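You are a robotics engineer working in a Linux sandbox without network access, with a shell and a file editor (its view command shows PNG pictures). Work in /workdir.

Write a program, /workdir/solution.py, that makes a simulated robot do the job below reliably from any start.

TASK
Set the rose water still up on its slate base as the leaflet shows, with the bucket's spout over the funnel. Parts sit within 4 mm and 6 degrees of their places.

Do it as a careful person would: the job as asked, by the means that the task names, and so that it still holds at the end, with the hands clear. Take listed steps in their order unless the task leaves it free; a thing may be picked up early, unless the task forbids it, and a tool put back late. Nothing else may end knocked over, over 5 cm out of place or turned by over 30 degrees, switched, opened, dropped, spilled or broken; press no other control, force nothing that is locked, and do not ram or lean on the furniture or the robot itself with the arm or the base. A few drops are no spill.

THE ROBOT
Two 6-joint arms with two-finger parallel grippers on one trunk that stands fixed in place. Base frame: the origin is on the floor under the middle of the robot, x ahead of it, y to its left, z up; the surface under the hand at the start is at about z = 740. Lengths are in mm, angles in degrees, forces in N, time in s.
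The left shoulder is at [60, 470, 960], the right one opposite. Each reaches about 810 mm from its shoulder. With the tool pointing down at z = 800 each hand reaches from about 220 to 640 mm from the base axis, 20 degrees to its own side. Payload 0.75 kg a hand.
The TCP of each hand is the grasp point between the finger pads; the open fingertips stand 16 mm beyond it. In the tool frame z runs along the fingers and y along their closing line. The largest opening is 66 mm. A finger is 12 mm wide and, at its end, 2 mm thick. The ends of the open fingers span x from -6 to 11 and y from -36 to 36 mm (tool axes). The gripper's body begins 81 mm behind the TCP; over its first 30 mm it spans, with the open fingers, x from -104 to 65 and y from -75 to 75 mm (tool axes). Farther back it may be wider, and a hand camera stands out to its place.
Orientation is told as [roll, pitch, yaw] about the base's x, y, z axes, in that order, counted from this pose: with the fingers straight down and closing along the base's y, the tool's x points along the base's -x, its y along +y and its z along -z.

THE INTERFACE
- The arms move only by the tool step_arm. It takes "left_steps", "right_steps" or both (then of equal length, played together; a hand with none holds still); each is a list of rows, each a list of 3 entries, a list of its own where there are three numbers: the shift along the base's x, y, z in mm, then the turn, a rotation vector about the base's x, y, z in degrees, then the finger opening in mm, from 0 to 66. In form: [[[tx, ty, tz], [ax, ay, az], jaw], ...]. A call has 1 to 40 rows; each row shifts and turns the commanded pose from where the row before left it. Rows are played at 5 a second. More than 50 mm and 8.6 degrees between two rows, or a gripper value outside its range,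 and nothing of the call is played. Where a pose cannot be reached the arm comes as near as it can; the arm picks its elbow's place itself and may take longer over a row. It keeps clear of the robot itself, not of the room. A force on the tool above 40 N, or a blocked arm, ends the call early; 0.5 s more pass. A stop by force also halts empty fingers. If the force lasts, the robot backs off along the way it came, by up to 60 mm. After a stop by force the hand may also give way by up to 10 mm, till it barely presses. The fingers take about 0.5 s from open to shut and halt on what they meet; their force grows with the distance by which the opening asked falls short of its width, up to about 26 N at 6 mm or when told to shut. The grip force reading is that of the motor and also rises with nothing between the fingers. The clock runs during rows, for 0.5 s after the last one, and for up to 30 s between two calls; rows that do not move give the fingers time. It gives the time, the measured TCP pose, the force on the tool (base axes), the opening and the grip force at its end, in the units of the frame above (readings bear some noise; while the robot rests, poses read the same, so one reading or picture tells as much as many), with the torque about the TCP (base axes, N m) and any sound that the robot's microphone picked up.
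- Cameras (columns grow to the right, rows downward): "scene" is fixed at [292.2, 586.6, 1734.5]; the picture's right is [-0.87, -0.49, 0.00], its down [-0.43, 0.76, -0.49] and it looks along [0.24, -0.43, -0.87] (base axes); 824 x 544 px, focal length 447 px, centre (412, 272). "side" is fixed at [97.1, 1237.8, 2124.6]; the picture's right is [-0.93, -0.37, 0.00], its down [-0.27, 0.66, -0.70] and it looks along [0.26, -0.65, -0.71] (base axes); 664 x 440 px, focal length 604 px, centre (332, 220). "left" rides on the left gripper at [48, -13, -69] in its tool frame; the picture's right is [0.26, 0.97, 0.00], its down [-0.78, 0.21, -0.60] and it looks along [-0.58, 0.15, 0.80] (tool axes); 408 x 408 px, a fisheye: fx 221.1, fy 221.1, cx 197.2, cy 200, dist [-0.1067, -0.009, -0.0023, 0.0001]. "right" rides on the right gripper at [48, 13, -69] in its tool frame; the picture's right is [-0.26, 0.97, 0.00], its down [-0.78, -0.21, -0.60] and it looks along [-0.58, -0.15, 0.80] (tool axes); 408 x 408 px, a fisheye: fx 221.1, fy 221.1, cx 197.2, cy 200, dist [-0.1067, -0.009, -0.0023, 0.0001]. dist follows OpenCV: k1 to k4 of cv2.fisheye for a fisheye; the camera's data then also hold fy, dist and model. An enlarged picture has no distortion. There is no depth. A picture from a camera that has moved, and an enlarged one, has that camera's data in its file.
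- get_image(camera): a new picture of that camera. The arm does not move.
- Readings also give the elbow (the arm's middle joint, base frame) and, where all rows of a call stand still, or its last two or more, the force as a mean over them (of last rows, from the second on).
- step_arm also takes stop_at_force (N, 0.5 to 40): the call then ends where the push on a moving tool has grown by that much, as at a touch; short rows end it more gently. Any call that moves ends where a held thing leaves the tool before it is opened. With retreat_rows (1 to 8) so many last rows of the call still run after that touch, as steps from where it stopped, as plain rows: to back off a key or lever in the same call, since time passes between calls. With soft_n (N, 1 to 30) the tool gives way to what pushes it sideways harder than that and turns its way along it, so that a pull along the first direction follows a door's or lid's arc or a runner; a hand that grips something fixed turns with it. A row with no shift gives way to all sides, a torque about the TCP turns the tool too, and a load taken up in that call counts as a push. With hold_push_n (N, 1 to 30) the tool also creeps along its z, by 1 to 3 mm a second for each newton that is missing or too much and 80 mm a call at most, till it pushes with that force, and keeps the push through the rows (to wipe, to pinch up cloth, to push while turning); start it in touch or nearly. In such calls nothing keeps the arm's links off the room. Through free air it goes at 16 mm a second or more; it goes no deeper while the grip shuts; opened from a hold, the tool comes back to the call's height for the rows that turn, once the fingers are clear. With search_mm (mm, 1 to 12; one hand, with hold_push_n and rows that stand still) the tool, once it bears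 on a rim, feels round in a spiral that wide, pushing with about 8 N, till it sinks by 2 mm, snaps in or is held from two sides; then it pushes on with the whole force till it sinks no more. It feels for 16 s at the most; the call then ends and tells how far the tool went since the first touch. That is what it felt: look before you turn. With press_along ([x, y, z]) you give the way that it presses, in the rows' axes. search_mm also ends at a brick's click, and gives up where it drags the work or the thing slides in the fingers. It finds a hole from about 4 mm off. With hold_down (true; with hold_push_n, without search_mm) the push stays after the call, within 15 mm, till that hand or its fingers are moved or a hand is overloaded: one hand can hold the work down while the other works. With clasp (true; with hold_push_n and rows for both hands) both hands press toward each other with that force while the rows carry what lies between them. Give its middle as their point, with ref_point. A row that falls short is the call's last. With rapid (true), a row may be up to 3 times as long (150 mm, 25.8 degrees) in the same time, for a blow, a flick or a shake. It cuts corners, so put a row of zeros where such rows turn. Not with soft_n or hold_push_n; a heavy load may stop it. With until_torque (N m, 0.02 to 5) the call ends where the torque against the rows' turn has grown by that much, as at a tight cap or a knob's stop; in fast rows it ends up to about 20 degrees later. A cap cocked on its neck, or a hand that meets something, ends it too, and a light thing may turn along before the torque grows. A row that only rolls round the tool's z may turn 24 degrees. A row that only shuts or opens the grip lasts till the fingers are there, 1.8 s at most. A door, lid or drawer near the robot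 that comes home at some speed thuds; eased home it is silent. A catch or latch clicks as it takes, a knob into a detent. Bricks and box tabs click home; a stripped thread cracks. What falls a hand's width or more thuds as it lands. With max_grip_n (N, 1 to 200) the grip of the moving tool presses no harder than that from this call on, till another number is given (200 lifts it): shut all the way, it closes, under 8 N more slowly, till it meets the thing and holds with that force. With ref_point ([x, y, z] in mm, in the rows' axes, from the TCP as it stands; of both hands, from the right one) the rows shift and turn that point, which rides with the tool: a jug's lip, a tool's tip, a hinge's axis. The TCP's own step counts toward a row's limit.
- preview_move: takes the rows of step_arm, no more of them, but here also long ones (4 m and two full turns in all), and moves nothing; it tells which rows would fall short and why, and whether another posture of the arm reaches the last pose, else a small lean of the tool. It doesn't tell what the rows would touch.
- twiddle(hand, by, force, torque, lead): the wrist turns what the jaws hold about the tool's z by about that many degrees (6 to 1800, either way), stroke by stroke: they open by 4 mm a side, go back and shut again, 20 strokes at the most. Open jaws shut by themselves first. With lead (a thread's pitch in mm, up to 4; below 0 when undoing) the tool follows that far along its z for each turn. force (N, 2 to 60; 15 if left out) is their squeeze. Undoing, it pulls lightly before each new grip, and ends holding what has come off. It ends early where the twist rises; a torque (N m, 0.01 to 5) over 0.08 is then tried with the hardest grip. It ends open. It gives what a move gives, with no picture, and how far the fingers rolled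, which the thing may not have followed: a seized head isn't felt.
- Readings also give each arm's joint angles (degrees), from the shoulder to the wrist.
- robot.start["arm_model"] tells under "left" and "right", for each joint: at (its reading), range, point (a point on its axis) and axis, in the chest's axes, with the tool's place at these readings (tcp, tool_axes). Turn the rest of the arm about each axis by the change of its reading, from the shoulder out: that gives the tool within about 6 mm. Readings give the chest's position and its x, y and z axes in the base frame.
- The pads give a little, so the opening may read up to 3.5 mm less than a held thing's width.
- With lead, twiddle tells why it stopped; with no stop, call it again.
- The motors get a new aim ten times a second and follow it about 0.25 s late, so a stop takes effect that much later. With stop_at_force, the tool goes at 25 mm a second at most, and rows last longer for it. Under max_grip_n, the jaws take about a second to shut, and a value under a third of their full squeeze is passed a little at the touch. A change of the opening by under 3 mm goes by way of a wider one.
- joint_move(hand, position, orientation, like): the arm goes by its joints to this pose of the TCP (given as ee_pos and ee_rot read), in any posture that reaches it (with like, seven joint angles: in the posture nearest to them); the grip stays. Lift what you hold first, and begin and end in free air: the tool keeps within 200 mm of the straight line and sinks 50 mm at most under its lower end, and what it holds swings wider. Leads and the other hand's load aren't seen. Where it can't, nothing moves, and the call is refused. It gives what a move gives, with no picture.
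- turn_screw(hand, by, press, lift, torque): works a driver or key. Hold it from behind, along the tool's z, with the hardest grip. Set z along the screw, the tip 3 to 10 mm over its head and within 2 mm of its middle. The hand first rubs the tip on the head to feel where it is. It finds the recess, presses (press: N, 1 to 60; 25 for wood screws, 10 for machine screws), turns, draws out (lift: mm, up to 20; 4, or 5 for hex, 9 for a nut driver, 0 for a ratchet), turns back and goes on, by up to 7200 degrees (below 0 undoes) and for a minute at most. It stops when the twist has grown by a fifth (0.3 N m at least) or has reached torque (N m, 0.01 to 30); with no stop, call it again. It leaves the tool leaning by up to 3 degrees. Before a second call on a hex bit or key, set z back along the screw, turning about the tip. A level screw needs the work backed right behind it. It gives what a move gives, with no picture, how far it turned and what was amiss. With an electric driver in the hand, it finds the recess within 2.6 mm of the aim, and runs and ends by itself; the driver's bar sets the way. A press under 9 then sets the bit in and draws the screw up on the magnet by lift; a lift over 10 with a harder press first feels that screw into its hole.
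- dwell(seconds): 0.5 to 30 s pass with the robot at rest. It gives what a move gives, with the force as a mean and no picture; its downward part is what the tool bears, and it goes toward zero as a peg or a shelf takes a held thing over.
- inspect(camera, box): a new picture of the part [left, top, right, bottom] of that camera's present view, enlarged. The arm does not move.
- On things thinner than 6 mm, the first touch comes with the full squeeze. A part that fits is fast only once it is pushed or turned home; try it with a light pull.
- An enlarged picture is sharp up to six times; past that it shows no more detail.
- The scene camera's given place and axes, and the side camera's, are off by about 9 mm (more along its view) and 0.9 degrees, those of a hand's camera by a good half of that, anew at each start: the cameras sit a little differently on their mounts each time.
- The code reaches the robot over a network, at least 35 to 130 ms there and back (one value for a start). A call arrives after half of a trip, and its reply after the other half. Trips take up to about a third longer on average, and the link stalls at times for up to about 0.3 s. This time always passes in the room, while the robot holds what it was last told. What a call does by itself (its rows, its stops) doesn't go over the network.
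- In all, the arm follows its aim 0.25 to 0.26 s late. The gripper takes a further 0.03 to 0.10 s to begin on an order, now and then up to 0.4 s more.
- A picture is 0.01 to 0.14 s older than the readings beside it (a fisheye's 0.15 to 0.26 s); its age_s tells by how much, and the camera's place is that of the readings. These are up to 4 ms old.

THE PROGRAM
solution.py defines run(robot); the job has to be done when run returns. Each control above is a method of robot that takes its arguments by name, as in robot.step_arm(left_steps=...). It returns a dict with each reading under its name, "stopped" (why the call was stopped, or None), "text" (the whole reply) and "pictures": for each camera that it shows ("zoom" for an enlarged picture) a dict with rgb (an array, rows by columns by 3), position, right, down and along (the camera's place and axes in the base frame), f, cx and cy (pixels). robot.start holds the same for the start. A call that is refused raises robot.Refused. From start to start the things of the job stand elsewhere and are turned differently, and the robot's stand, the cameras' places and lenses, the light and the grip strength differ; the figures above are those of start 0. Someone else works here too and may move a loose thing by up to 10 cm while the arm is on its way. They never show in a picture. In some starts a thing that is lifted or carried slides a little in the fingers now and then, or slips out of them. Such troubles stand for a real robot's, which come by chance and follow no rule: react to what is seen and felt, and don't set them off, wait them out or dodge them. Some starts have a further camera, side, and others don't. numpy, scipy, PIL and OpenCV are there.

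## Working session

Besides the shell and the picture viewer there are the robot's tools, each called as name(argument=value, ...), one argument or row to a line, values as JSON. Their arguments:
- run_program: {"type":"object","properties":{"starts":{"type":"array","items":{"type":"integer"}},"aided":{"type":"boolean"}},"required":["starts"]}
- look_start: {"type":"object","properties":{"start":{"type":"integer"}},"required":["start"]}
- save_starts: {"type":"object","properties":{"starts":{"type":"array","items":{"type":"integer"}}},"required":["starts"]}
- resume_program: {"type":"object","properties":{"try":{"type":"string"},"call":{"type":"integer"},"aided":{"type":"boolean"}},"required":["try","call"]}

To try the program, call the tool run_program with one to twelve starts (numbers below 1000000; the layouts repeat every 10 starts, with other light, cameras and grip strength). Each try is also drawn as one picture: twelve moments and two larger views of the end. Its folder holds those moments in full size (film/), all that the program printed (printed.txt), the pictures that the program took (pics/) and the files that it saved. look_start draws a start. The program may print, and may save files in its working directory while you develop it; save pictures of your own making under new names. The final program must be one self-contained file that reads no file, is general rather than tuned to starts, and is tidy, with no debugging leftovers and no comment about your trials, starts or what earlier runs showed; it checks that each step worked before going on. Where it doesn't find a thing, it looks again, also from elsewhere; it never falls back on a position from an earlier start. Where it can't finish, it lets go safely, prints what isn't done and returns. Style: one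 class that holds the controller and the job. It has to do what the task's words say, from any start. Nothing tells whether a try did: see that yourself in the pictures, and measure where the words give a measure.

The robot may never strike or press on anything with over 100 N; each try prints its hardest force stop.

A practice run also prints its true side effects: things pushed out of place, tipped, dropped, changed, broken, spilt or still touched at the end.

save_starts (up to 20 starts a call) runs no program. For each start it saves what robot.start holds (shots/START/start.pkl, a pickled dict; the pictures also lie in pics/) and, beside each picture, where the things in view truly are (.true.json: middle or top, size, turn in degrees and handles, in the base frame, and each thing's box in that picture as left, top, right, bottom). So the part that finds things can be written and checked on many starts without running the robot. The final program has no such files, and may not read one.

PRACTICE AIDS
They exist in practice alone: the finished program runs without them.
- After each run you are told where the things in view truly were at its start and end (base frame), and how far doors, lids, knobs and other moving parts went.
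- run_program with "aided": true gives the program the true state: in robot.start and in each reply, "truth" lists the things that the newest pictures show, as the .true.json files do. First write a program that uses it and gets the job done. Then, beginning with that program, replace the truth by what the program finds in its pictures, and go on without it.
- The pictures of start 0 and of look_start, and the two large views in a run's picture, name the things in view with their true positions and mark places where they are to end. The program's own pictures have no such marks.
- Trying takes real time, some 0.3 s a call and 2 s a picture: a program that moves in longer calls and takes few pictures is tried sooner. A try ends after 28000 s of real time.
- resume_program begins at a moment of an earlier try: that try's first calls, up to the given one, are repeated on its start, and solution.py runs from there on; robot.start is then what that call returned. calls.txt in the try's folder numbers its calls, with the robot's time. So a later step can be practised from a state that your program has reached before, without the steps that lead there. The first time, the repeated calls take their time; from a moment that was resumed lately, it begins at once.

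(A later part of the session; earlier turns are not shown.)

run_program(
  starts=[0],
)

```text
start 0: the program ran to its end; ended at 2 s after 5 calls; force stops 0; side effects: none; picture: runs/002_start0/film.png
truly, at the start (base frame, mm): slate still base middle [510.0, -20.0, 757.0], turned -90.0 degrees; spirit burner middle [366.0, 314.0, 761.0], turned 114.0 degrees; brass wick holder middle [391.0, 88.0, 753.0], turned 150.0 degrees; black pot stand middle [506.0, 487.0, 768.0], turned 179.0 degrees; copper pot middle [527.0, 209.0, 788.0], turned -71.0 degrees; sieve plate middle [625.0, 261.0, 760.0], turned -4.0 degrees; copper column middle [446.0, 367.0, 785.0], turned -76.0 degrees; rose petal basket middle [604.0, 353.0, 778.0], turned 134.0 degrees; onion dome middle [635.0, 62.0, 771.0], turned -4.0 degrees; rose water bottle middle [579.0, -359.0, 795.0], turned 155.0 degrees; drip funnel middle [618.0, -244.0, 770.0], turned -120.0 degrees; wooden pillar middle [616.0, -510.0, 808.0], turned -138.0 degrees; cooling bucket middle [498.0, -234.0, 790.0], turned 25.0 degrees; cooling coil middle [678.0, -70.0, 786.0], turned 141.0 degrees; arched steam pipe middle [472.0, -403.0, 773.0], turned 102.0 degrees; boiler parts board middle [471.0, 294.0, 748.0], turned -90.0 degrees
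truly, at the end (base frame, mm): slate still base middle [510.0, -20.0, 757.0], turned -90.0 degrees; spirit burner middle [366.0, 314.0, 761.0], turned 114.0 degrees; brass wick holder middle [391.0, 88.0, 753.0], turned 150.0 degrees; black pot stand middle [506.0, 487.0, 768.0], turned 179.0 degrees; copper pot middle [527.0, 209.0, 788.0], turned -71.0 degrees; sieve plate middle [625.0, 261.0, 760.0], turned -4.0 degrees; copper column middle [446.0, 367.0, 785.0], turned -76.0 degrees; rose petal basket middle [604.0, 353.0, 778.0], turned 134.0 degrees; onion dome middle [635.0, 62.0, 771.0], turned -4.0 degrees; rose water bottle middle [579.0, -359.0, 795.0], turned 155.0 degrees; drip funnel middle [618.0, -244.0, 770.0], turned -120.0 degrees; wooden pillar middle [616.0, -510.0, 808.0], turned -138.0 degrees; cooling bucket middle [498.0, -234.0, 790.0], turned 25.0 degrees; cooling coil middle [678.0, -70.0, 786.0], turned 141.0 degrees; arched steam pipe middle [472.0, -403.0, 773.0], turned 102.0 degrees; boiler parts board middle [471.0, 294.0, 748.0], turned -90.0 degrees
leaf_scene (544, 824, 3) {'position': array([ 292.2,  586.6, 1734.5]), 'right': array([-0.8691, -0.4946,  0.    ]), 'down': array([-0.4311,  0.7576, -0.4901]), 'along': array([ 0.2424, -0.426 , -0.8717]), 'f': 1012.4, 'cx': 756.5, 'cy': 287.9, 'age_s': 0.087}
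2.27 times; it has an f, cx and cy of its own
leaf_left (408, 408, 3) {'position': array([ 314.8,  195.4, 1044.5]), 'right': array([-0.254 ,  0.967 ,  0.0175]), 'down': array([0.7865, 0.1961, 0.5855]), 'along': array([ 0.5628,  0.1625, -0.8105]), 'f': 155.5, 'cx': 333.3, 'cy': 74.3, 'age_s': 0.206}
0.70 times; it has an f, cx and cy of its own
board1 (544, 824, 3) {'position': array([ 292.2,  586.6, 1734.5]), 'right': array([-0.8691, -0.4946,  0.    ]), 'down': array([-0.4311,  0.7576, -0.4901]), 'along': array([ 0.2424, -0.426 , -0.8717]), 'f': 1349.8, 'cx': 448.3, 'cy': -24.2, 'age_s': 0.11}
3.02 times; it has an f, cx and cy of its own
board2 (544, 824, 3) {'position': array([ 292.2,  586.6, 1734.5]), 'right': array([-0.8691, -0.4946,  0.    ]), 'down': array([-0.4311,  0.7576, -0.4901]), 'along': array([ 0.2424, -0.426 , -0.8717]), 'f': 1518.5, 'cx': 112.8, 'cy': 669.8, 'age_s': 0.086}
3.40 times; it has an f, cx and cy of its own
base (544, 824, 3) {'position': array([ 292.2,  586.6, 1734.5]), 'right': array([-0.8691, -0.4946,  0.    ]), 'down': array([-0.4311,  0.7576, -0.4901]), 'along': array([ 0.2424, -0.426 , -0.8717]), 'f': 1735.5, 'cx': 303.2, 'cy': 338.1, 'age_s': 0.053}
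3.89 times; it has an f, cx and cy of its own
```

View /workdir/runs/002_start0/film.png

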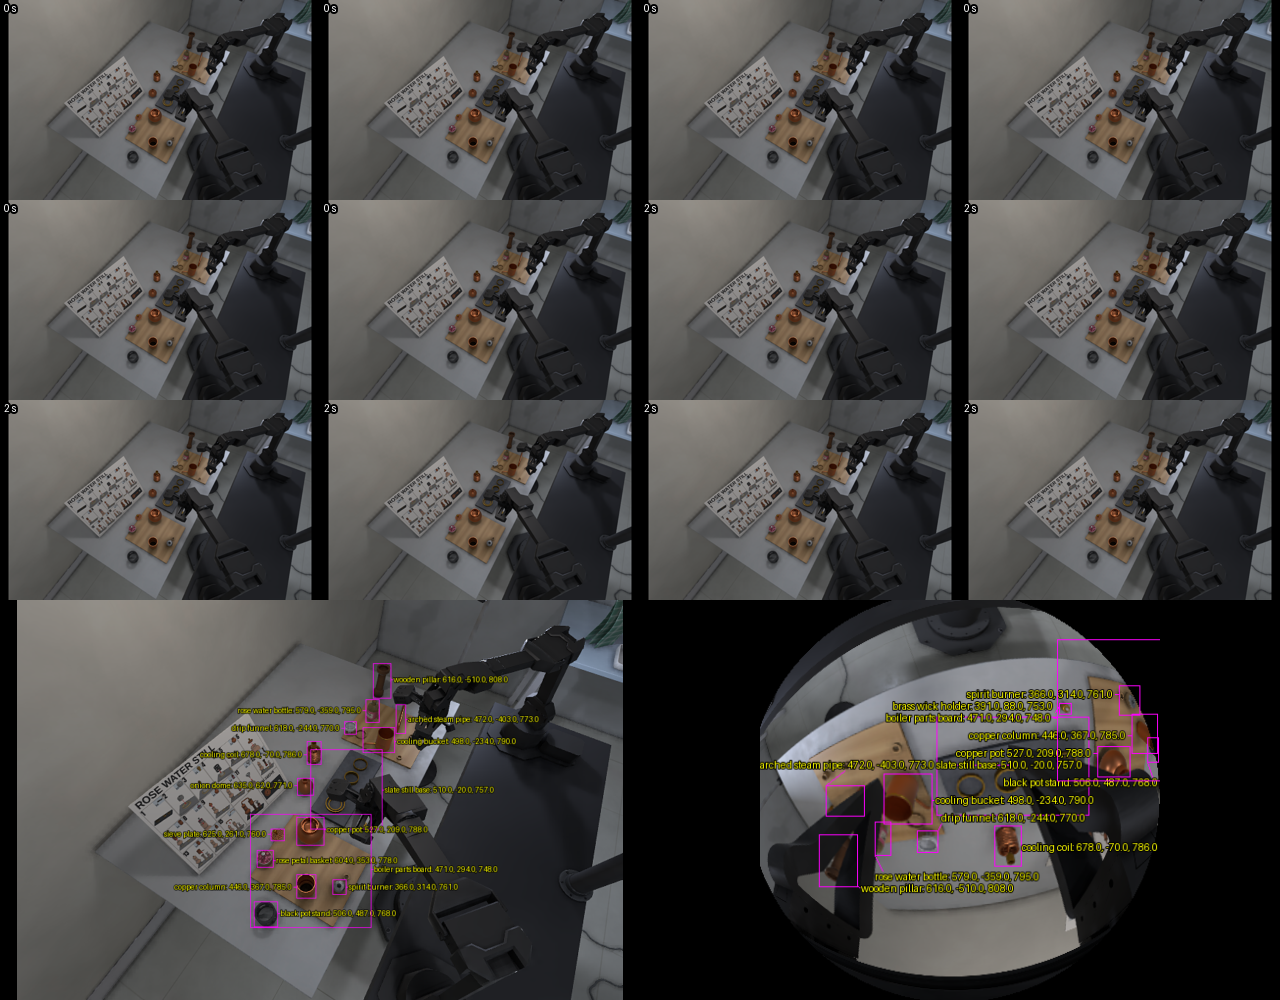

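View /workdir/runs/002_start0/leaf_scene.png

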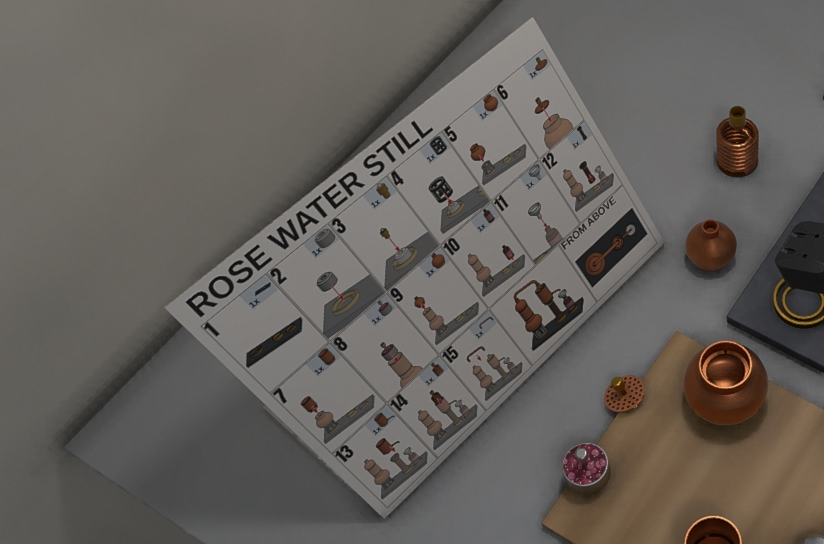

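View /workdir/runs/002_start0/board1.png

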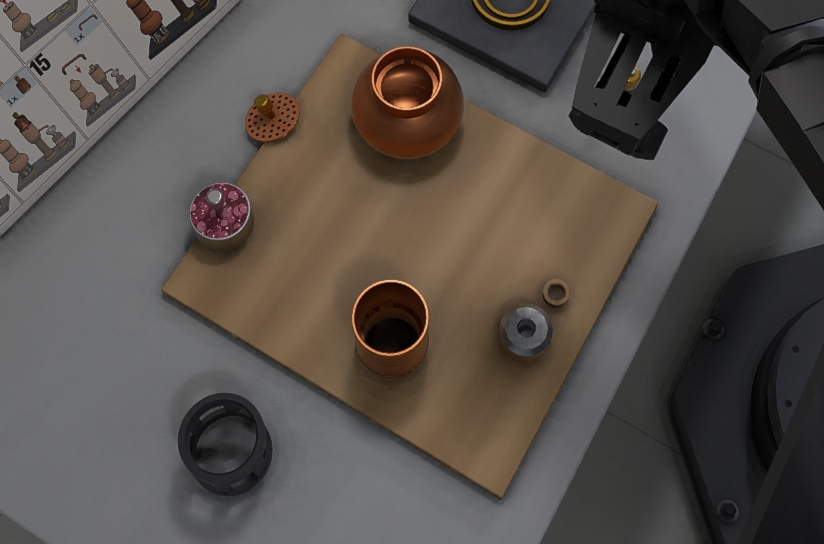

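View /workdir/runs/002_start0/board2.png

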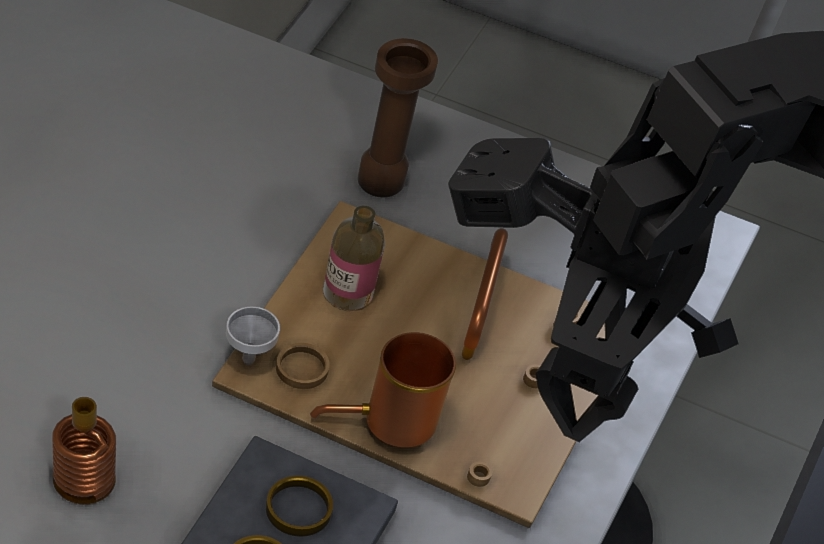

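View /workdir/runs/002_start0/base.png

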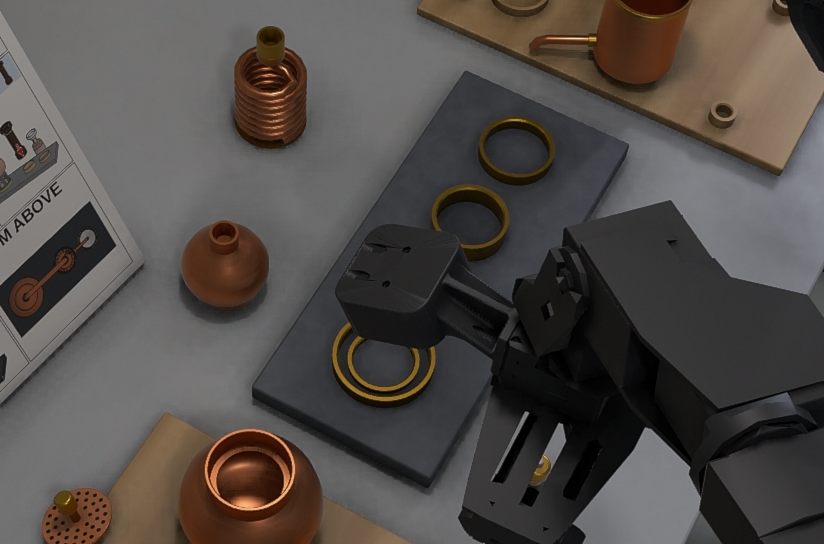

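View /workdir/runs/002_start0/leaf_left.png

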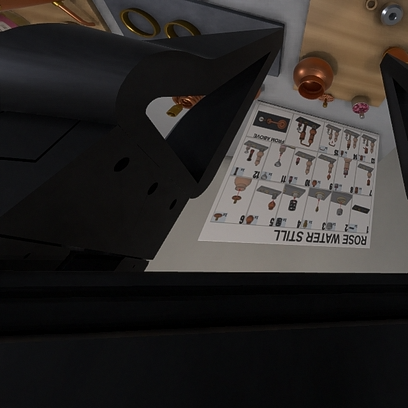

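```bash
cd /workdir; mkdir -p view; python3 - <<'E'
import cv2,numpy as np,pickle
for g,ss in enumerate([[1,2,3,4],[5,6,7,8],[9,10,11,12]]):
    ims=[pickle.load(open(f'shots/{s}/start.pkl','rb'))['pictures']['scene']['rgb'][:,:,::-1] for s in ss]
    cv2.imwrite(f'view/g{g}.png',np.vstack([np.hstack(ims[:2]),np.hstack(ims[2:])]))
E
cat > solution.py <<'E'
import numpy as np
from PIL import Image
def run(robot):
    def z(cam,box,name):
        r=robot.inspect(camera=cam,box=box)
        p=r['pictures']['zoom']
        print(name,p['rgb'].shape,{k:v for k,v in p.items() if k!='rgb'})
        Image.fromarray(p['rgb']).save(name+'.png')
    z('scene',[150,230,280,316],'l1')
    z('scene',[190,290,320,376],'l2')
    z('scene',[230,150,360,236],'l3')
    z('scene',[250,215,380,301],'l4')
    r=robot.step_arm(left_steps=[[[25,5,0],[0,-3,0],66]]*6)
    print(r['text']); print(r['pictures'].keys())
    r=robot.get_image(camera='left')
    z('left',[120,120,280,280],'l5')
E
```

```text
(no output)
```

run_program(
  starts=[0],
)

```text
start 0: the program ran to its end; ended at 4 s after 7 calls; force stops 0; side effects: none; picture: runs/003_start0/film.png
truly, at the start (base frame, mm): slate still base middle [510.0, -20.0, 757.0], turned -90.0 degrees; spirit burner middle [366.0, 314.0, 761.0], turned 114.0 degrees; brass wick holder middle [391.0, 88.0, 753.0], turned 150.0 degrees; black pot stand middle [506.0, 487.0, 768.0], turned 179.0 degrees; copper pot middle [527.0, 209.0, 788.0], turned -71.0 degrees; sieve plate middle [625.0, 261.0, 760.0], turned -4.0 degrees; copper column middle [446.0, 367.0, 785.0], turned -76.0 degrees; rose petal basket middle [604.0, 353.0, 778.0], turned 134.0 degrees; onion dome middle [635.0, 62.0, 771.0], turned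 -4.0 degrees; rose water bottle middle [579.0, -359.0, 795.0], turned 155.0 degrees; drip funnel middle [618.0, -244.0, 770.0], turned -120.0 degrees; wooden pillar middle [616.0, -510.0, 808.0], turned -138.0 degrees; cooling bucket middle [498.0, -234.0, 790.0], turned 25.0 degrees; cooling coil middle [678.0, -70.0, 786.0], turned 141.0 degrees; arched steam pipe middle [472.0, -403.0, 773.0], turned 102.0 degrees; boiler parts board middle [471.0, 294.0, 748.0], turned -90.0 degrees
truly, at the end (base frame, mm): slate still base middle [510.0, -20.0, 757.0], turned -90.0 degrees; spirit burner middle [366.0, 314.0, 761.0], turned 114.0 degrees; brass wick holder middle [391.0, 88.0, 753.0], turned 150.0 degrees; black pot stand middle [506.0, 487.0, 768.0], turned 179.0 degrees; copper pot middle [527.0, 209.0, 788.0], turned -71.0 degrees; sieve plate middle [625.0, 261.0, 760.0], turned -4.0 degrees; copper column middle [446.0, 367.0, 785.0], turned -76.0 degrees; rose petal basket middle [604.0, 353.0, 778.0], turned 134.0 degrees; onion dome middle [635.0, 62.0, 771.0], turned -4.0 degrees; rose water bottle middle [579.0, -359.0, 795.0], turned 155.0 degrees; drip funnel middle [618.0, -244.0, 770.0], turned -120.0 degrees; wooden pillar middle [616.0, -510.0, 808.0], turned -138.0 degrees; cooling bucket middle [498.0, -234.0, 790.0], turned 25.0 degrees; cooling coil middle [678.0, -70.0, 786.0], turned 141.0 degrees; arched steam pipe middle [472.0, -403.0, 773.0], turned 102.0 degrees; boiler parts board middle [471.0, 294.0, 748.0], turned -90.0 degrees
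l1 (544, 824, 3) {'position': array([ 292.2,  586.6, 1734.5]), 'right': array([-0.8691, -0.4946,  0.    ]), 'down': array([-0.4311,  0.7576, -0.4901]), 'along': array([ 0.2424, -0.426 , -0.8717]), 'f': 2825.2, 'cx': 1658.1, 'cy': 265.7, 'age_s': 0.087}
l2 (544, 824, 3) {'position': array([ 292.2,  586.6, 1734.5]), 'right': array([-0.8691, -0.4946,  0.    ]), 'down': array([-0.4311,  0.7576, -0.4901]), 'along': array([ 0.2424, -0.426 , -0.8717]), 'f': 2825.2, 'cx': 1405.1, 'cy': -113.9, 'age_s': 0.1}
l3 (544, 824, 3) {'position': array([ 292.2,  586.6, 1734.5]), 'right': array([-0.8691, -0.4946,  0.    ]), 'down': array([-0.4311,  0.7576, -0.4901]), 'along': array([ 0.2424, -0.426 , -0.8717]), 'f': 2825.2, 'cx': 1152.1, 'cy': 771.7, 'age_s': 0.117}
l4 (544, 824, 3) {'position': array([ 292.2,  586.6, 1734.5]), 'right': array([-0.8691, -0.4946,  0.    ]), 'down': array([-0.4311,  0.7576, -0.4901]), 'along': array([ 0.2424, -0.426 , -0.8717]), 'f': 2825.2, 'cx': 1025.6, 'cy': 360.6, 'age_s': 0.113}
t: 3.9
left_ee_pos: [508.4, 238.9, 971.0]
left_ee_rot: [0.7, -16.3, -0.3]
left_ft_force: [-4.8, 1.6, -1.0]
left_ft_torque: [-0.04, 0.09, 0.08]
left_grip_width: 66.0
left_gripper_force: 0.0
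left_joint angles: [30.7, 20.7, 0.0, 80.2, -9.7, 65.6, 33.5]
left_elbow: [199.2, 388.0, 1219.7]
right_ee_pos: [337.1, -102.9, 1029.4]
right_ee_rot: [-1.0, 0.8, 0.3]
right_ft_force: [1.2, 0.3, 0.8]
right_ft_torque: [-0.04, 0.03, -0.02]
right_grip_width: 66.0
right_gripper_force: 0.0
right_joint angles: [52.9, 21.3, 0.0, 66.6, 0.0, 93.4, 52.6]
right_elbow: [159.9, -342.2, 1220.4]
left joints allow a turn about the tool's z of: [200.0, -140.0]
chest position: [0.0, -0.2, 959.9]
chest axes: [[1.0, 0.0, 0.0], [0.0, 1.0, 0.0], [0.0, 0.0, 1.0]]
dict_keys([])
l5 (408, 408, 3) {'position': array([ 442.7,  225.4, 1024.1]), 'right': array([-0.2451,  0.9675, -0.0622]), 'down': array([0.5763, 0.1969, 0.7932]), 'along': array([ 0.7796,  0.1585, -0.6059]), 'f': 492.6, 'cx': 195.6, 'cy': 203.8, 'age_s': 0.227}
```

View /workdir/view/g0.png

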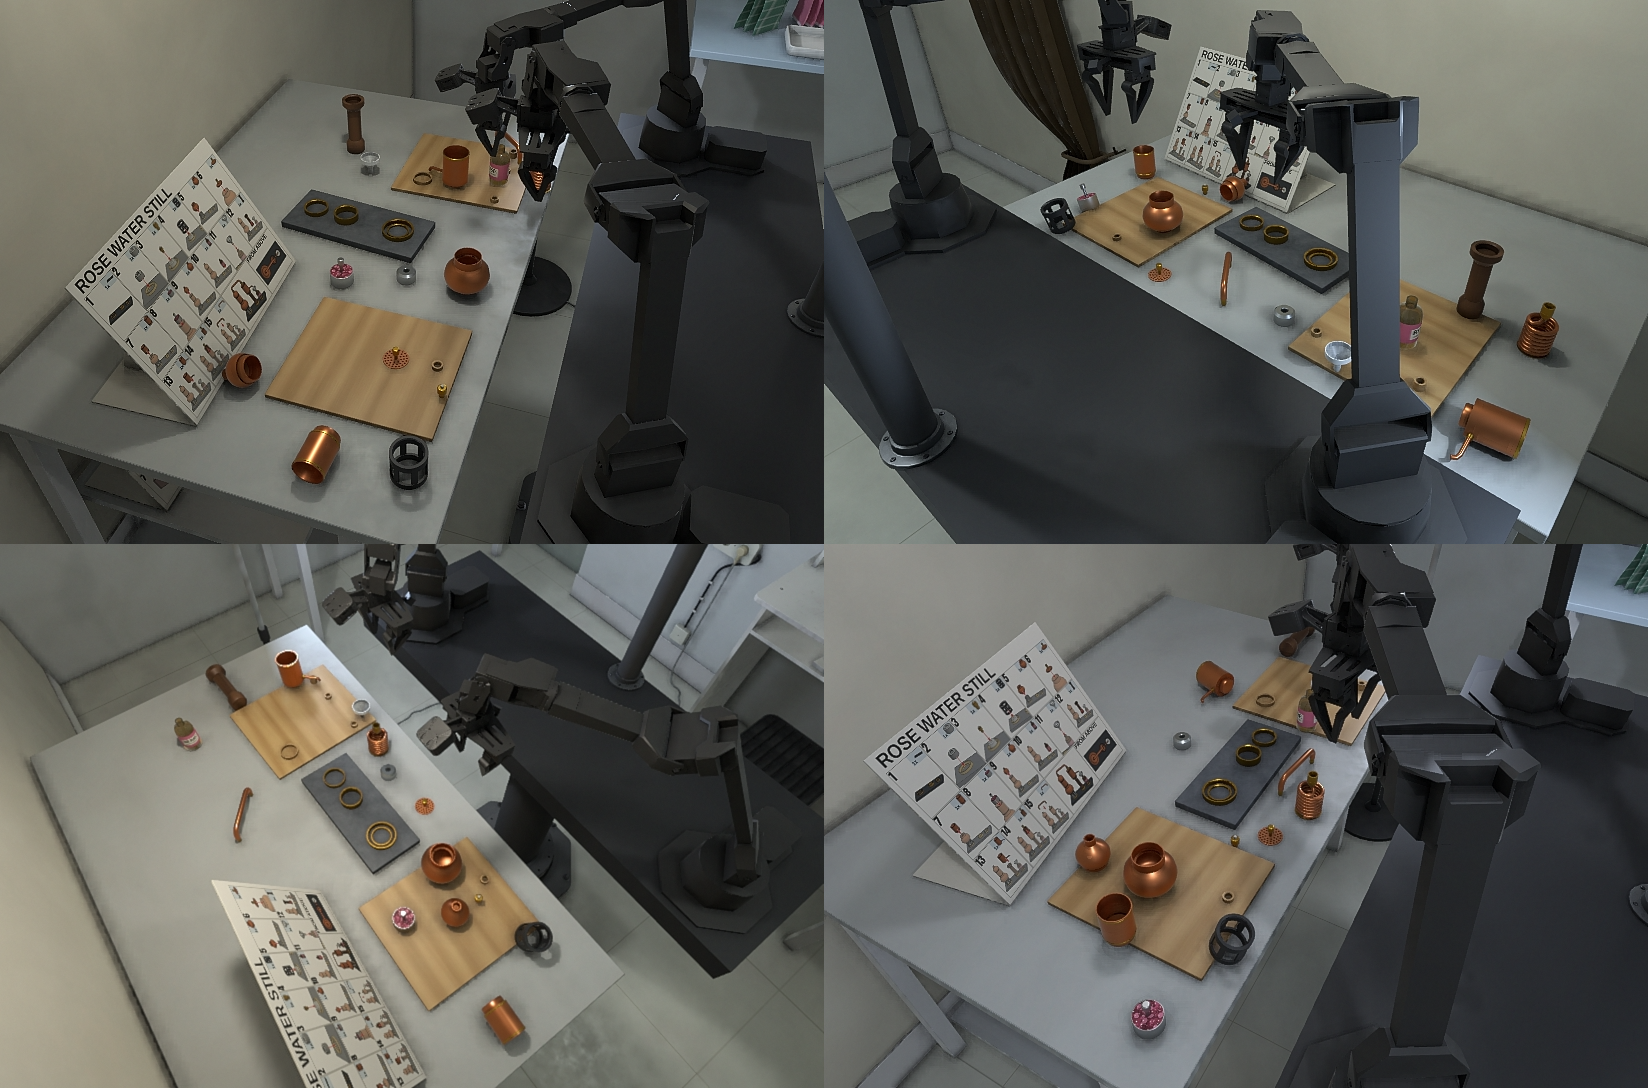

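View /workdir/view/g1.png

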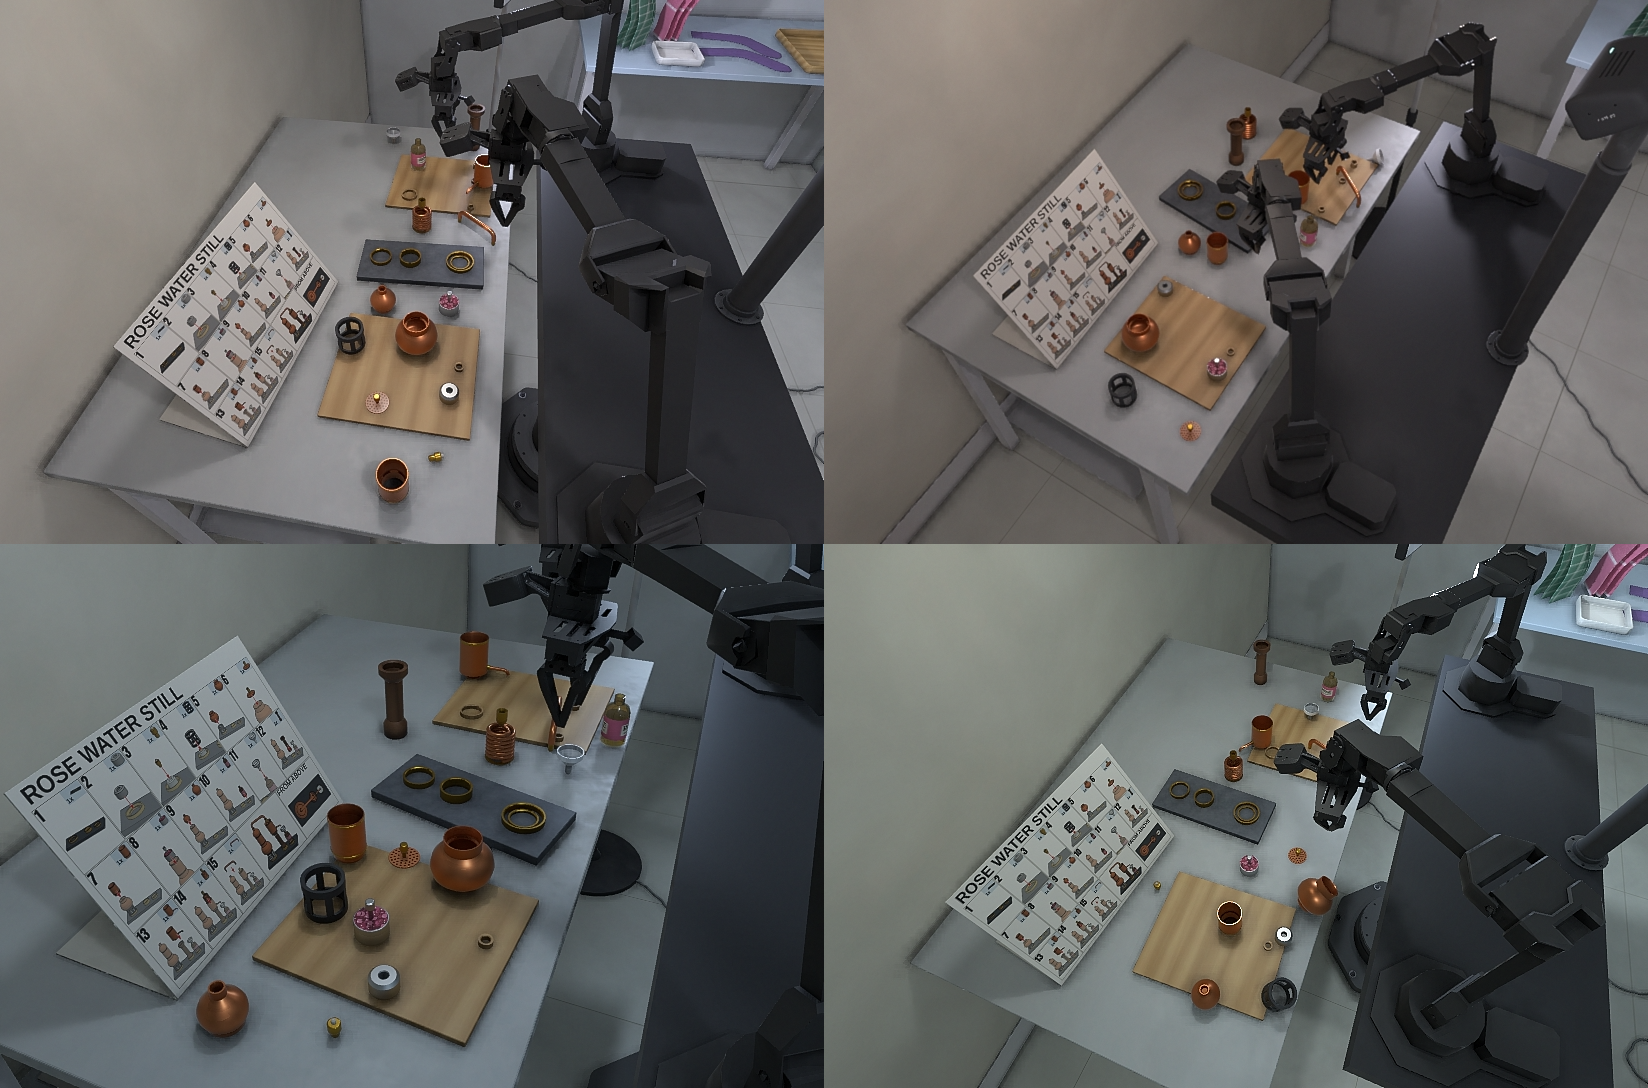

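```bash
cd /workdir; python3 - <<'E'
import cv2,numpy as np,json
# rectify leaflet from the zooms
R='runs/003_start0/'
cams={'l1':(2825.2,1658.1,265.7),'l2':(2825.2,1405.1,-113.9),'l3':(2825.2,1152.1,771.7),'l4':(2825.2,1025.6,360.6)}
f0,cx0,cy0=1012.4,756.5,287.9
c=np.array([[166,307],[533,17],[665,244],[386,518]],float)
W,H=1800,1250
out=cv2.warpPerspective(cv2.imread('runs/002_start0/leaf_scene.png'),cv2.getPerspectiveTransform(c.astype('f4'),np.array([[0,0],[W,0],[W,H],[0,H]],'f4')),(W,H),flags=cv2.INTER_CUBIC)
for k,(f,cx,cy) in cams.items():
    p=(c-[cx0,cy0])/f0*f+[cx,cy]
    M=cv2.getPerspectiveTransform(p.astype('f4'),np.array([[0,0],[W,0],[W,H],[0,H]],'f4'))
    im=cv2.imread(R+k+'.png')
    w=cv2.warpPerspective(im,M,(W,H),flags=cv2.INTER_CUBIC)
    m=cv2.warpPerspective(np.full(im.shape[:2],255,'u1'),M,(W,H))>250
    m=cv2.erode(m.astype('u1'),np.ones((9,9)))>0
    out[m]=w[m]
out=np.clip(out*1.7,0,255).astype('u1')
cv2.imwrite('view/leaf.png',out)
E
```

```text
(no output)
```

View /workdir/view/leaf.png

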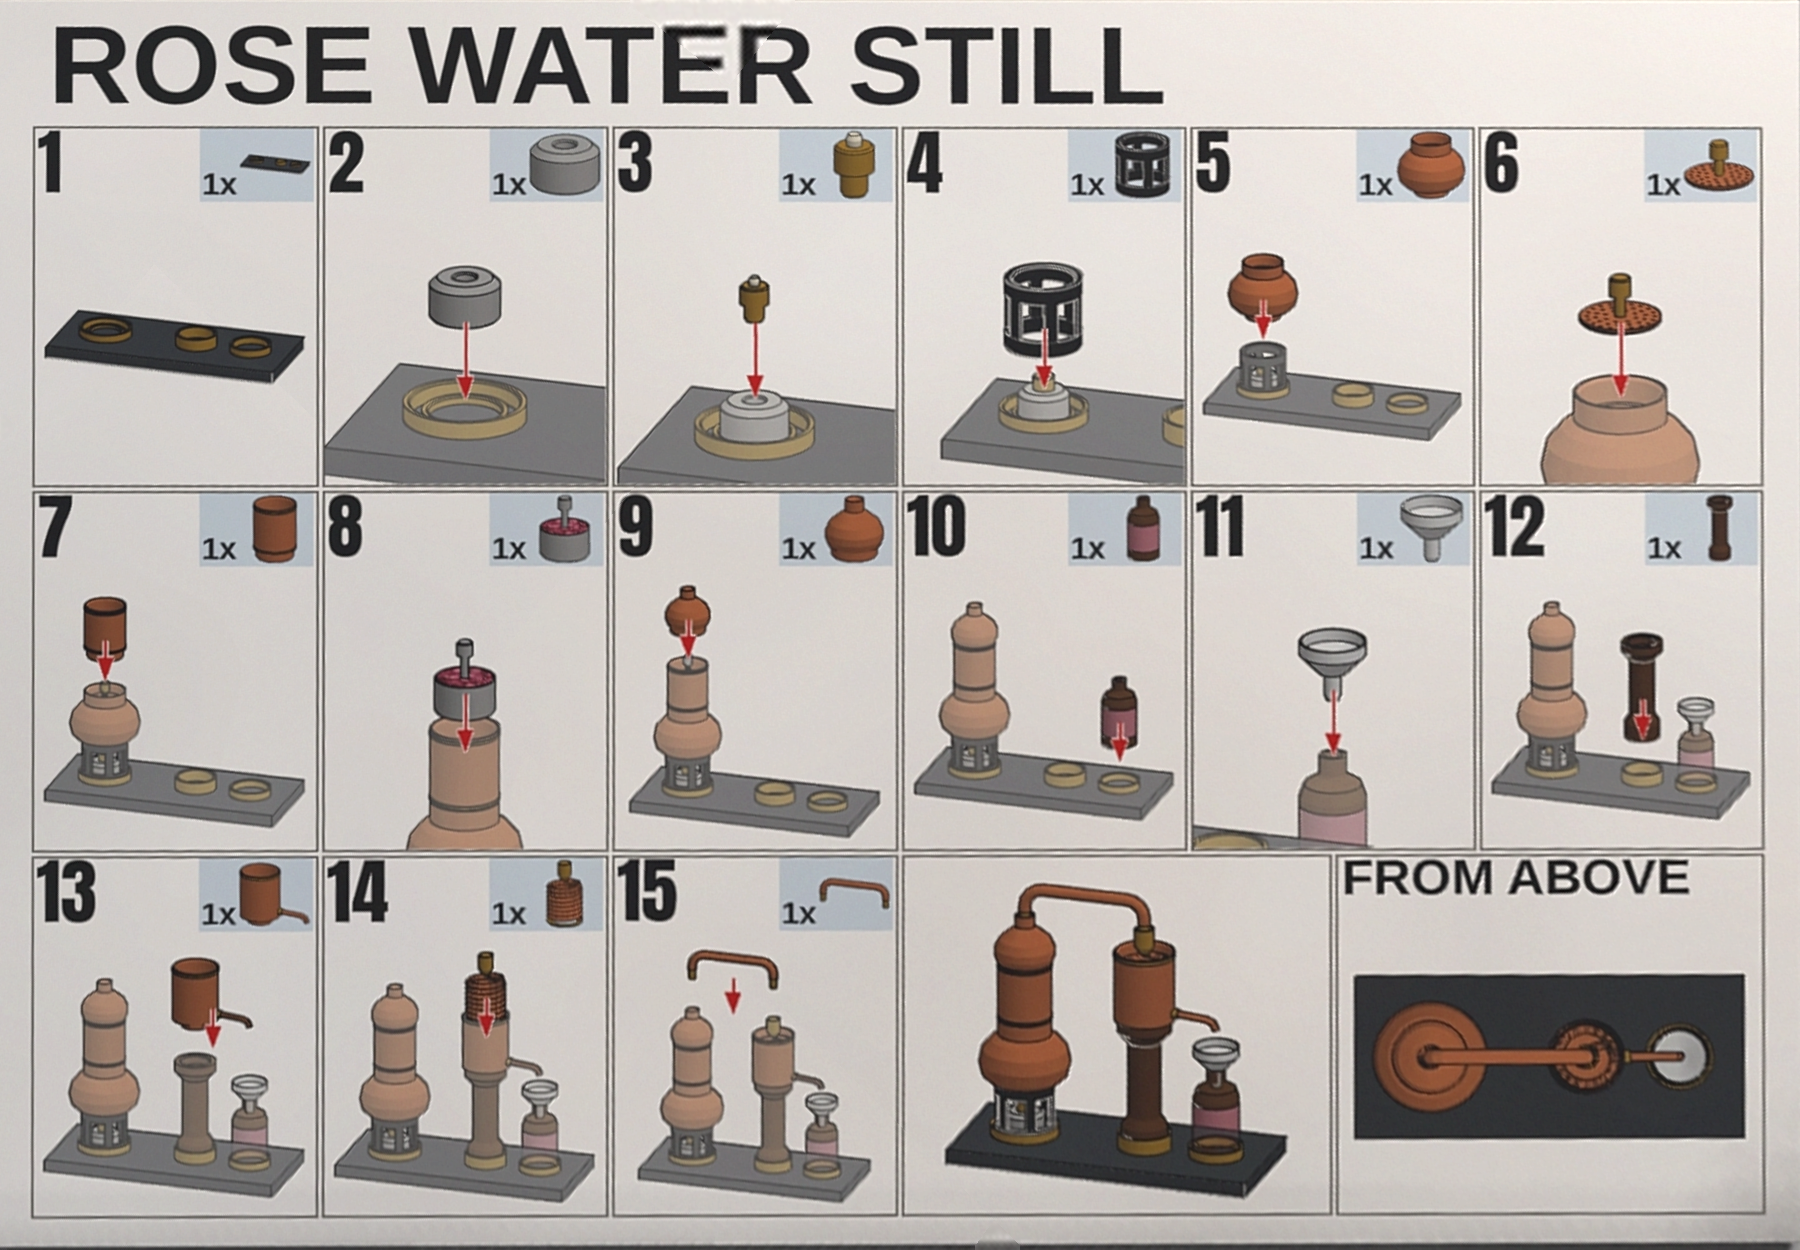

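```bash
mkdir -p /workdir/dev; cd /workdir; cat > dev/kin.py <<'E'
import numpy as np, pickle, time
from scipy.spatial.transform import Rotation as Rot
D=np.pi/180
def Rx(a): c,s=np.cos(a),np.sin(a); return np.array([[1,0,0],[0,c,-s],[0,s,c]])
def Ry(a): c,s=np.cos(a),np.sin(a); return np.array([[c,0,s],[0,1,0],[-s,0,c]])
def Rz(a): c,s=np.cos(a),np.sin(a); return np.array([[c,-s,0],[s,c,0],[0,0,1]])
def T(R=np.eye(3),p=(0,0,0)):
    M=np.eye(4);M[:3,:3]=R;M[:3,3]=p;return M
DOWN=np.diag([-1.,1,-1])
SG={'left':-1,'right':1}
def fk(h,q):
    s=SG[h];q=np.asarray(q)*D
    M=T(Rz(s*q[0])@Ry(q[1]),(60,-s*470,960))@T(Ry(q[2]),(60,0,300))@T(Rz(s*q[3])@Ry(q[4])@Rz(s*q[5]),(0,0,300))@T(p=(0,0,199.7))
    return M
L1=np.hypot(60,300);A1=np.arctan2(60,300)
def ik(h,M,near):
    s=SG[h];w=M[:3,3]-199.7*M[:3,2]-[60,-s*470,960]
    az=np.arctan2(w[1],w[0]);r=np.hypot(w[0],w[1]);d=np.hypot(r,w[2])
    c=(d*d-L1*L1-300**2)/(2*L1*300)
    if abs(c)>1: return None
    b=np.arccos(c);a=np.arctan2(r,w[2])-np.arctan2(300*np.sin(b),L1+300*np.cos(b))
    q1=a-A1;q2=b+A1
    W=(Rz(az)@Ry(q1+q2)).T@M[:3,:3]
    best=None
    for f in(1,-1):
        p=f*np.arccos(np.clip(W[2,2],-1,1));u=np.arctan2(f*W[1,2],f*W[0,2]);v=np.arctan2(f*W[2,1],-f*W[2,0])
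        q=np.array([s*az,q1,q2,s*u,p,s*v])/D
        e=np.abs(q-near).sum()
        if best is None or e<best[0]:best=(e,q)
    return best[1]
def pose_of(r,h): return T(Rot.from_euler('xyz',r[h+'_ee_rot'],degrees=True).as_matrix()@DOWN,r[h+'_ee_pos'])
def q_of(r,h): return np.array(r[h+'_joint angles'])[[0,1,3,4,5,6]]
def tool(p,az=0,tilt=0,roll=0): return T(Rz(az*D)@Ry(-tilt*D)@DOWN@Rz(roll*D),p)
class Dev:
    def __init__(s,robot):
        s.r=robot;s.last=robot.start;s.cmd={h:pose_of(robot.start,h) for h in SG};s.jaw={h:66 for h in SG};s.log=[];s.t0=time.time()
        s.log.append(dict(kind='start',rep=robot.start,cmd={h:s.cmd[h].copy() for h in SG}))
    def rows(s,h,poses):
        out=[]
        for M in poses:
            C=s.cmd[h];out.append([(M[:3,3]-C[:3,3]).tolist(),(Rot.from_matrix(M[:3,:3]@C[:3,:3].T).as_rotvec()/D).tolist(),s.jaw[h]]);s.cmd[h]=M
        return out
    def play(s,h,poses,tag='',**k):
        for i in range(0,len(poses),40):
            t=time.time();s.last=s.r.step_arm(**{h+'_steps':s.rows(h,poses[i:i+40])},**k)
            s.log.append(dict(kind='move',tag=tag,hand=h,n=len(poses[i:i+40]),rep=s.last,cmd={h:s.cmd[h].copy() for h in SG},wall=time.time()-t))
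            if s.last['stopped']: print('STOP',s.last['stopped'])
        return s.last
    def line(s,h,M,step=30,deg=7,hold=1,**k):
        C=s.cmd[h];w=Rot.from_matrix(M[:3,:3]@C[:3,:3].T).as_rotvec();d=M[:3,3]-C[:3,3]
        n=max(1,int(np.ceil(max(np.linalg.norm(d)/step,np.linalg.norm(w)/D/deg))))
        return s.play(h,[T(Rot.from_rotvec(w*i/n).as_matrix()@C[:3,:3],C[:3,3]+d*i/n) for i in range(1,n+1)]+[M]*hold,**k)
    def joint(s,h,M,hold=1,**k):
        q0=ik(h,s.cmd[h],q_of(s.last,h));q1=ik(h,M,q0)
        if q1 is None: print('unreachable',M[:3,3]);return None
        n=1
        while True:
            P=[fk(h,q0+(q1-q0)*i/n) for i in range(n+1)]
            if all(np.linalg.norm(a[:3,3]-b[:3,3])<35 and Rot.from_matrix(a[:3,:3]@b[:3,:3].T).magnitude()<7.5*D for a,b in zip(P,P[1:])) and np.abs(q1-q0).max()/n<10:break
            n+=1
        return s.play(h,P[1:]+[P[-1]]*hold,**k)
    def pic(s,cam,box=None,tag=''):
        t=time.time()
        r=s.r.get_image(camera=cam) if box is None else s.r.inspect(camera=cam,box=[float(b) for b in box])
        p=r['pictures'][cam if box is None else 'zoom']
        s.log.append(dict(kind='pic',tag=tag,cam=cam,box=box,pic=p,rep=s.last,truth=r.get('truth'),text=r['text'],cmd={h:s.cmd[h].copy() for h in SG},wall=time.time()-t))
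        return p
    def save(s,name='log.pkl'):
        pickle.dump(s.log,open(name,'wb'))
        print('wall',time.time()-s.t0,'pic',np.mean([l['wall'] for l in s.log if l['kind']=='pic'] or [0]),'move',np.mean([l['wall'] for l in s.log if l['kind']=='move'] or [0]))
E
cat > dev/exp1.py <<'E'
def run(robot):
    import os; print(os.getcwd(), os.path.exists('/workdir/dev/kin.py'), os.cpu_count())
    d=Dev(robot); rng=np.random.default_rng(0)
    for h in SG:
        s=-SG[h]
        o='left' if h=='right' else 'right'
        d.joint(o,tool([300,-s*450,1050],0,0,0))
        for i in range(22):
            while True:
                p=np.array([rng.uniform(330,560),s*rng.uniform(-20,330),rng.uniform(900,1020)])
                az=np.degrees(np.arctan2(p[1]-s*470,p[0]-60))+rng.uniform(-25,25)
                M=tool(p,az,rng.uniform(-5,45),rng.uniform(-150,150) if i%2 else rng.uniform(-30,30))
                q=ik(h,M,np.array([30,10,90,0,60,0]))
                c=M@np.array([48,0,-69,1]); a=M[:3,:3]@[-.58,0,.8]
                t=np.array([510,s*80,750])-c[:3]
                if q is not None and q[2]>35 and q[4]>20 and abs(q[5])<165 and a@t/np.linalg.norm(t)>0.85: break
            d.joint(h,M,tag='big'); d.pic(h,tag='cal')
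        # small steps
        d.joint(h,tool([480,s*60,900],-s*44,25,0),tag='big'); d.pic(h,tag='small')
        for ax in range(3):
            for dd in [1]*6+[-1]*10+[1]*4:
                M=d.cmd[h].copy();M[ax,3]+=dd;d.line(h,M,hold=0,tag='small')
            d.pic(h,tag='small')
    d.pic('scene');d.pic('scene',[300,130,600,330]);d.pic('scene',[230,260,530,460])
    d.save()
E
cat dev/kin.py dev/exp1.py > solution.py; python3 -c "
import sys;sys.path.insert(0,'dev')
from kin import *
r=pickle.load(open('shots/0/start.pkl','rb'))
for h in SG:
    q=np.array(r['arm_model'][h]['at'])[[0,1,3,4,5,6]];print(fk(h,q).round(4),pose_of(r,h).round(4),ik(h,pose_of(r,h),q),q)
"
```

```text
[[-9.999000e-01  3.300000e-03 -1.680000e-02  3.622936e+02]
 [ 3.000000e-03  9.999000e-01  1.360000e-02  2.085187e+02]
 [ 1.690000e-02  1.360000e-02 -9.998000e-01  9.743398e+02]
 [ 0.000000e+00  0.000000e+00  0.000000e+00  1.000000e+00]] [[-9.999e-01  2.000e-03 -1.570e-02  3.620e+02]
 [ 1.700e-03  9.999e-01  1.400e-02  2.087e+02]
 [ 1.570e-02  1.400e-02 -9.998e-01  9.744e+02]
 [ 0.000e+00  0.000e+00  0.000e+00  1.000e+00]] [ 4.08764394e+01  1.01615515e+01  9.34601184e+01 -1.85073521e-02
  7.75823327e+01  4.07743257e+01] [4.084e+01 1.025e+01 9.335e+01 4.000e-02 7.764e+01 4.065e+01]
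[[-9.999000e-01 -6.800000e-03 -1.530000e-02  3.369305e+02]
 [-6.500000e-03  9.998000e-01 -1.860000e-02 -1.028209e+02]
 [ 1.550000e-02 -1.850000e-02 -9.997000e-01  1.029244e+03]
 [ 0.000000e+00  0.000000e+00  0.000000e+00  1.000000e+00]] [[-9.9990e-01 -5.5000e-03 -1.3900e-02  3.3690e+02]
 [-5.2000e-03  9.9980e-01 -1.9300e-02 -1.0310e+02]
 [ 1.4000e-02 -1.9200e-02 -9.9970e-01  1.0295e+03]
 [ 0.0000e+00  0.0000e+00  0.0000e+00  1.0000e+00]] [ 5.29715479e+01  2.12412383e+01  6.66072806e+01 -3.10389015e-02
  9.35112459e+01  5.26623348e+01] [5.295e+01 2.131e+01 6.655e+01 6.000e-02 9.352e+01 5.257e+01]
```

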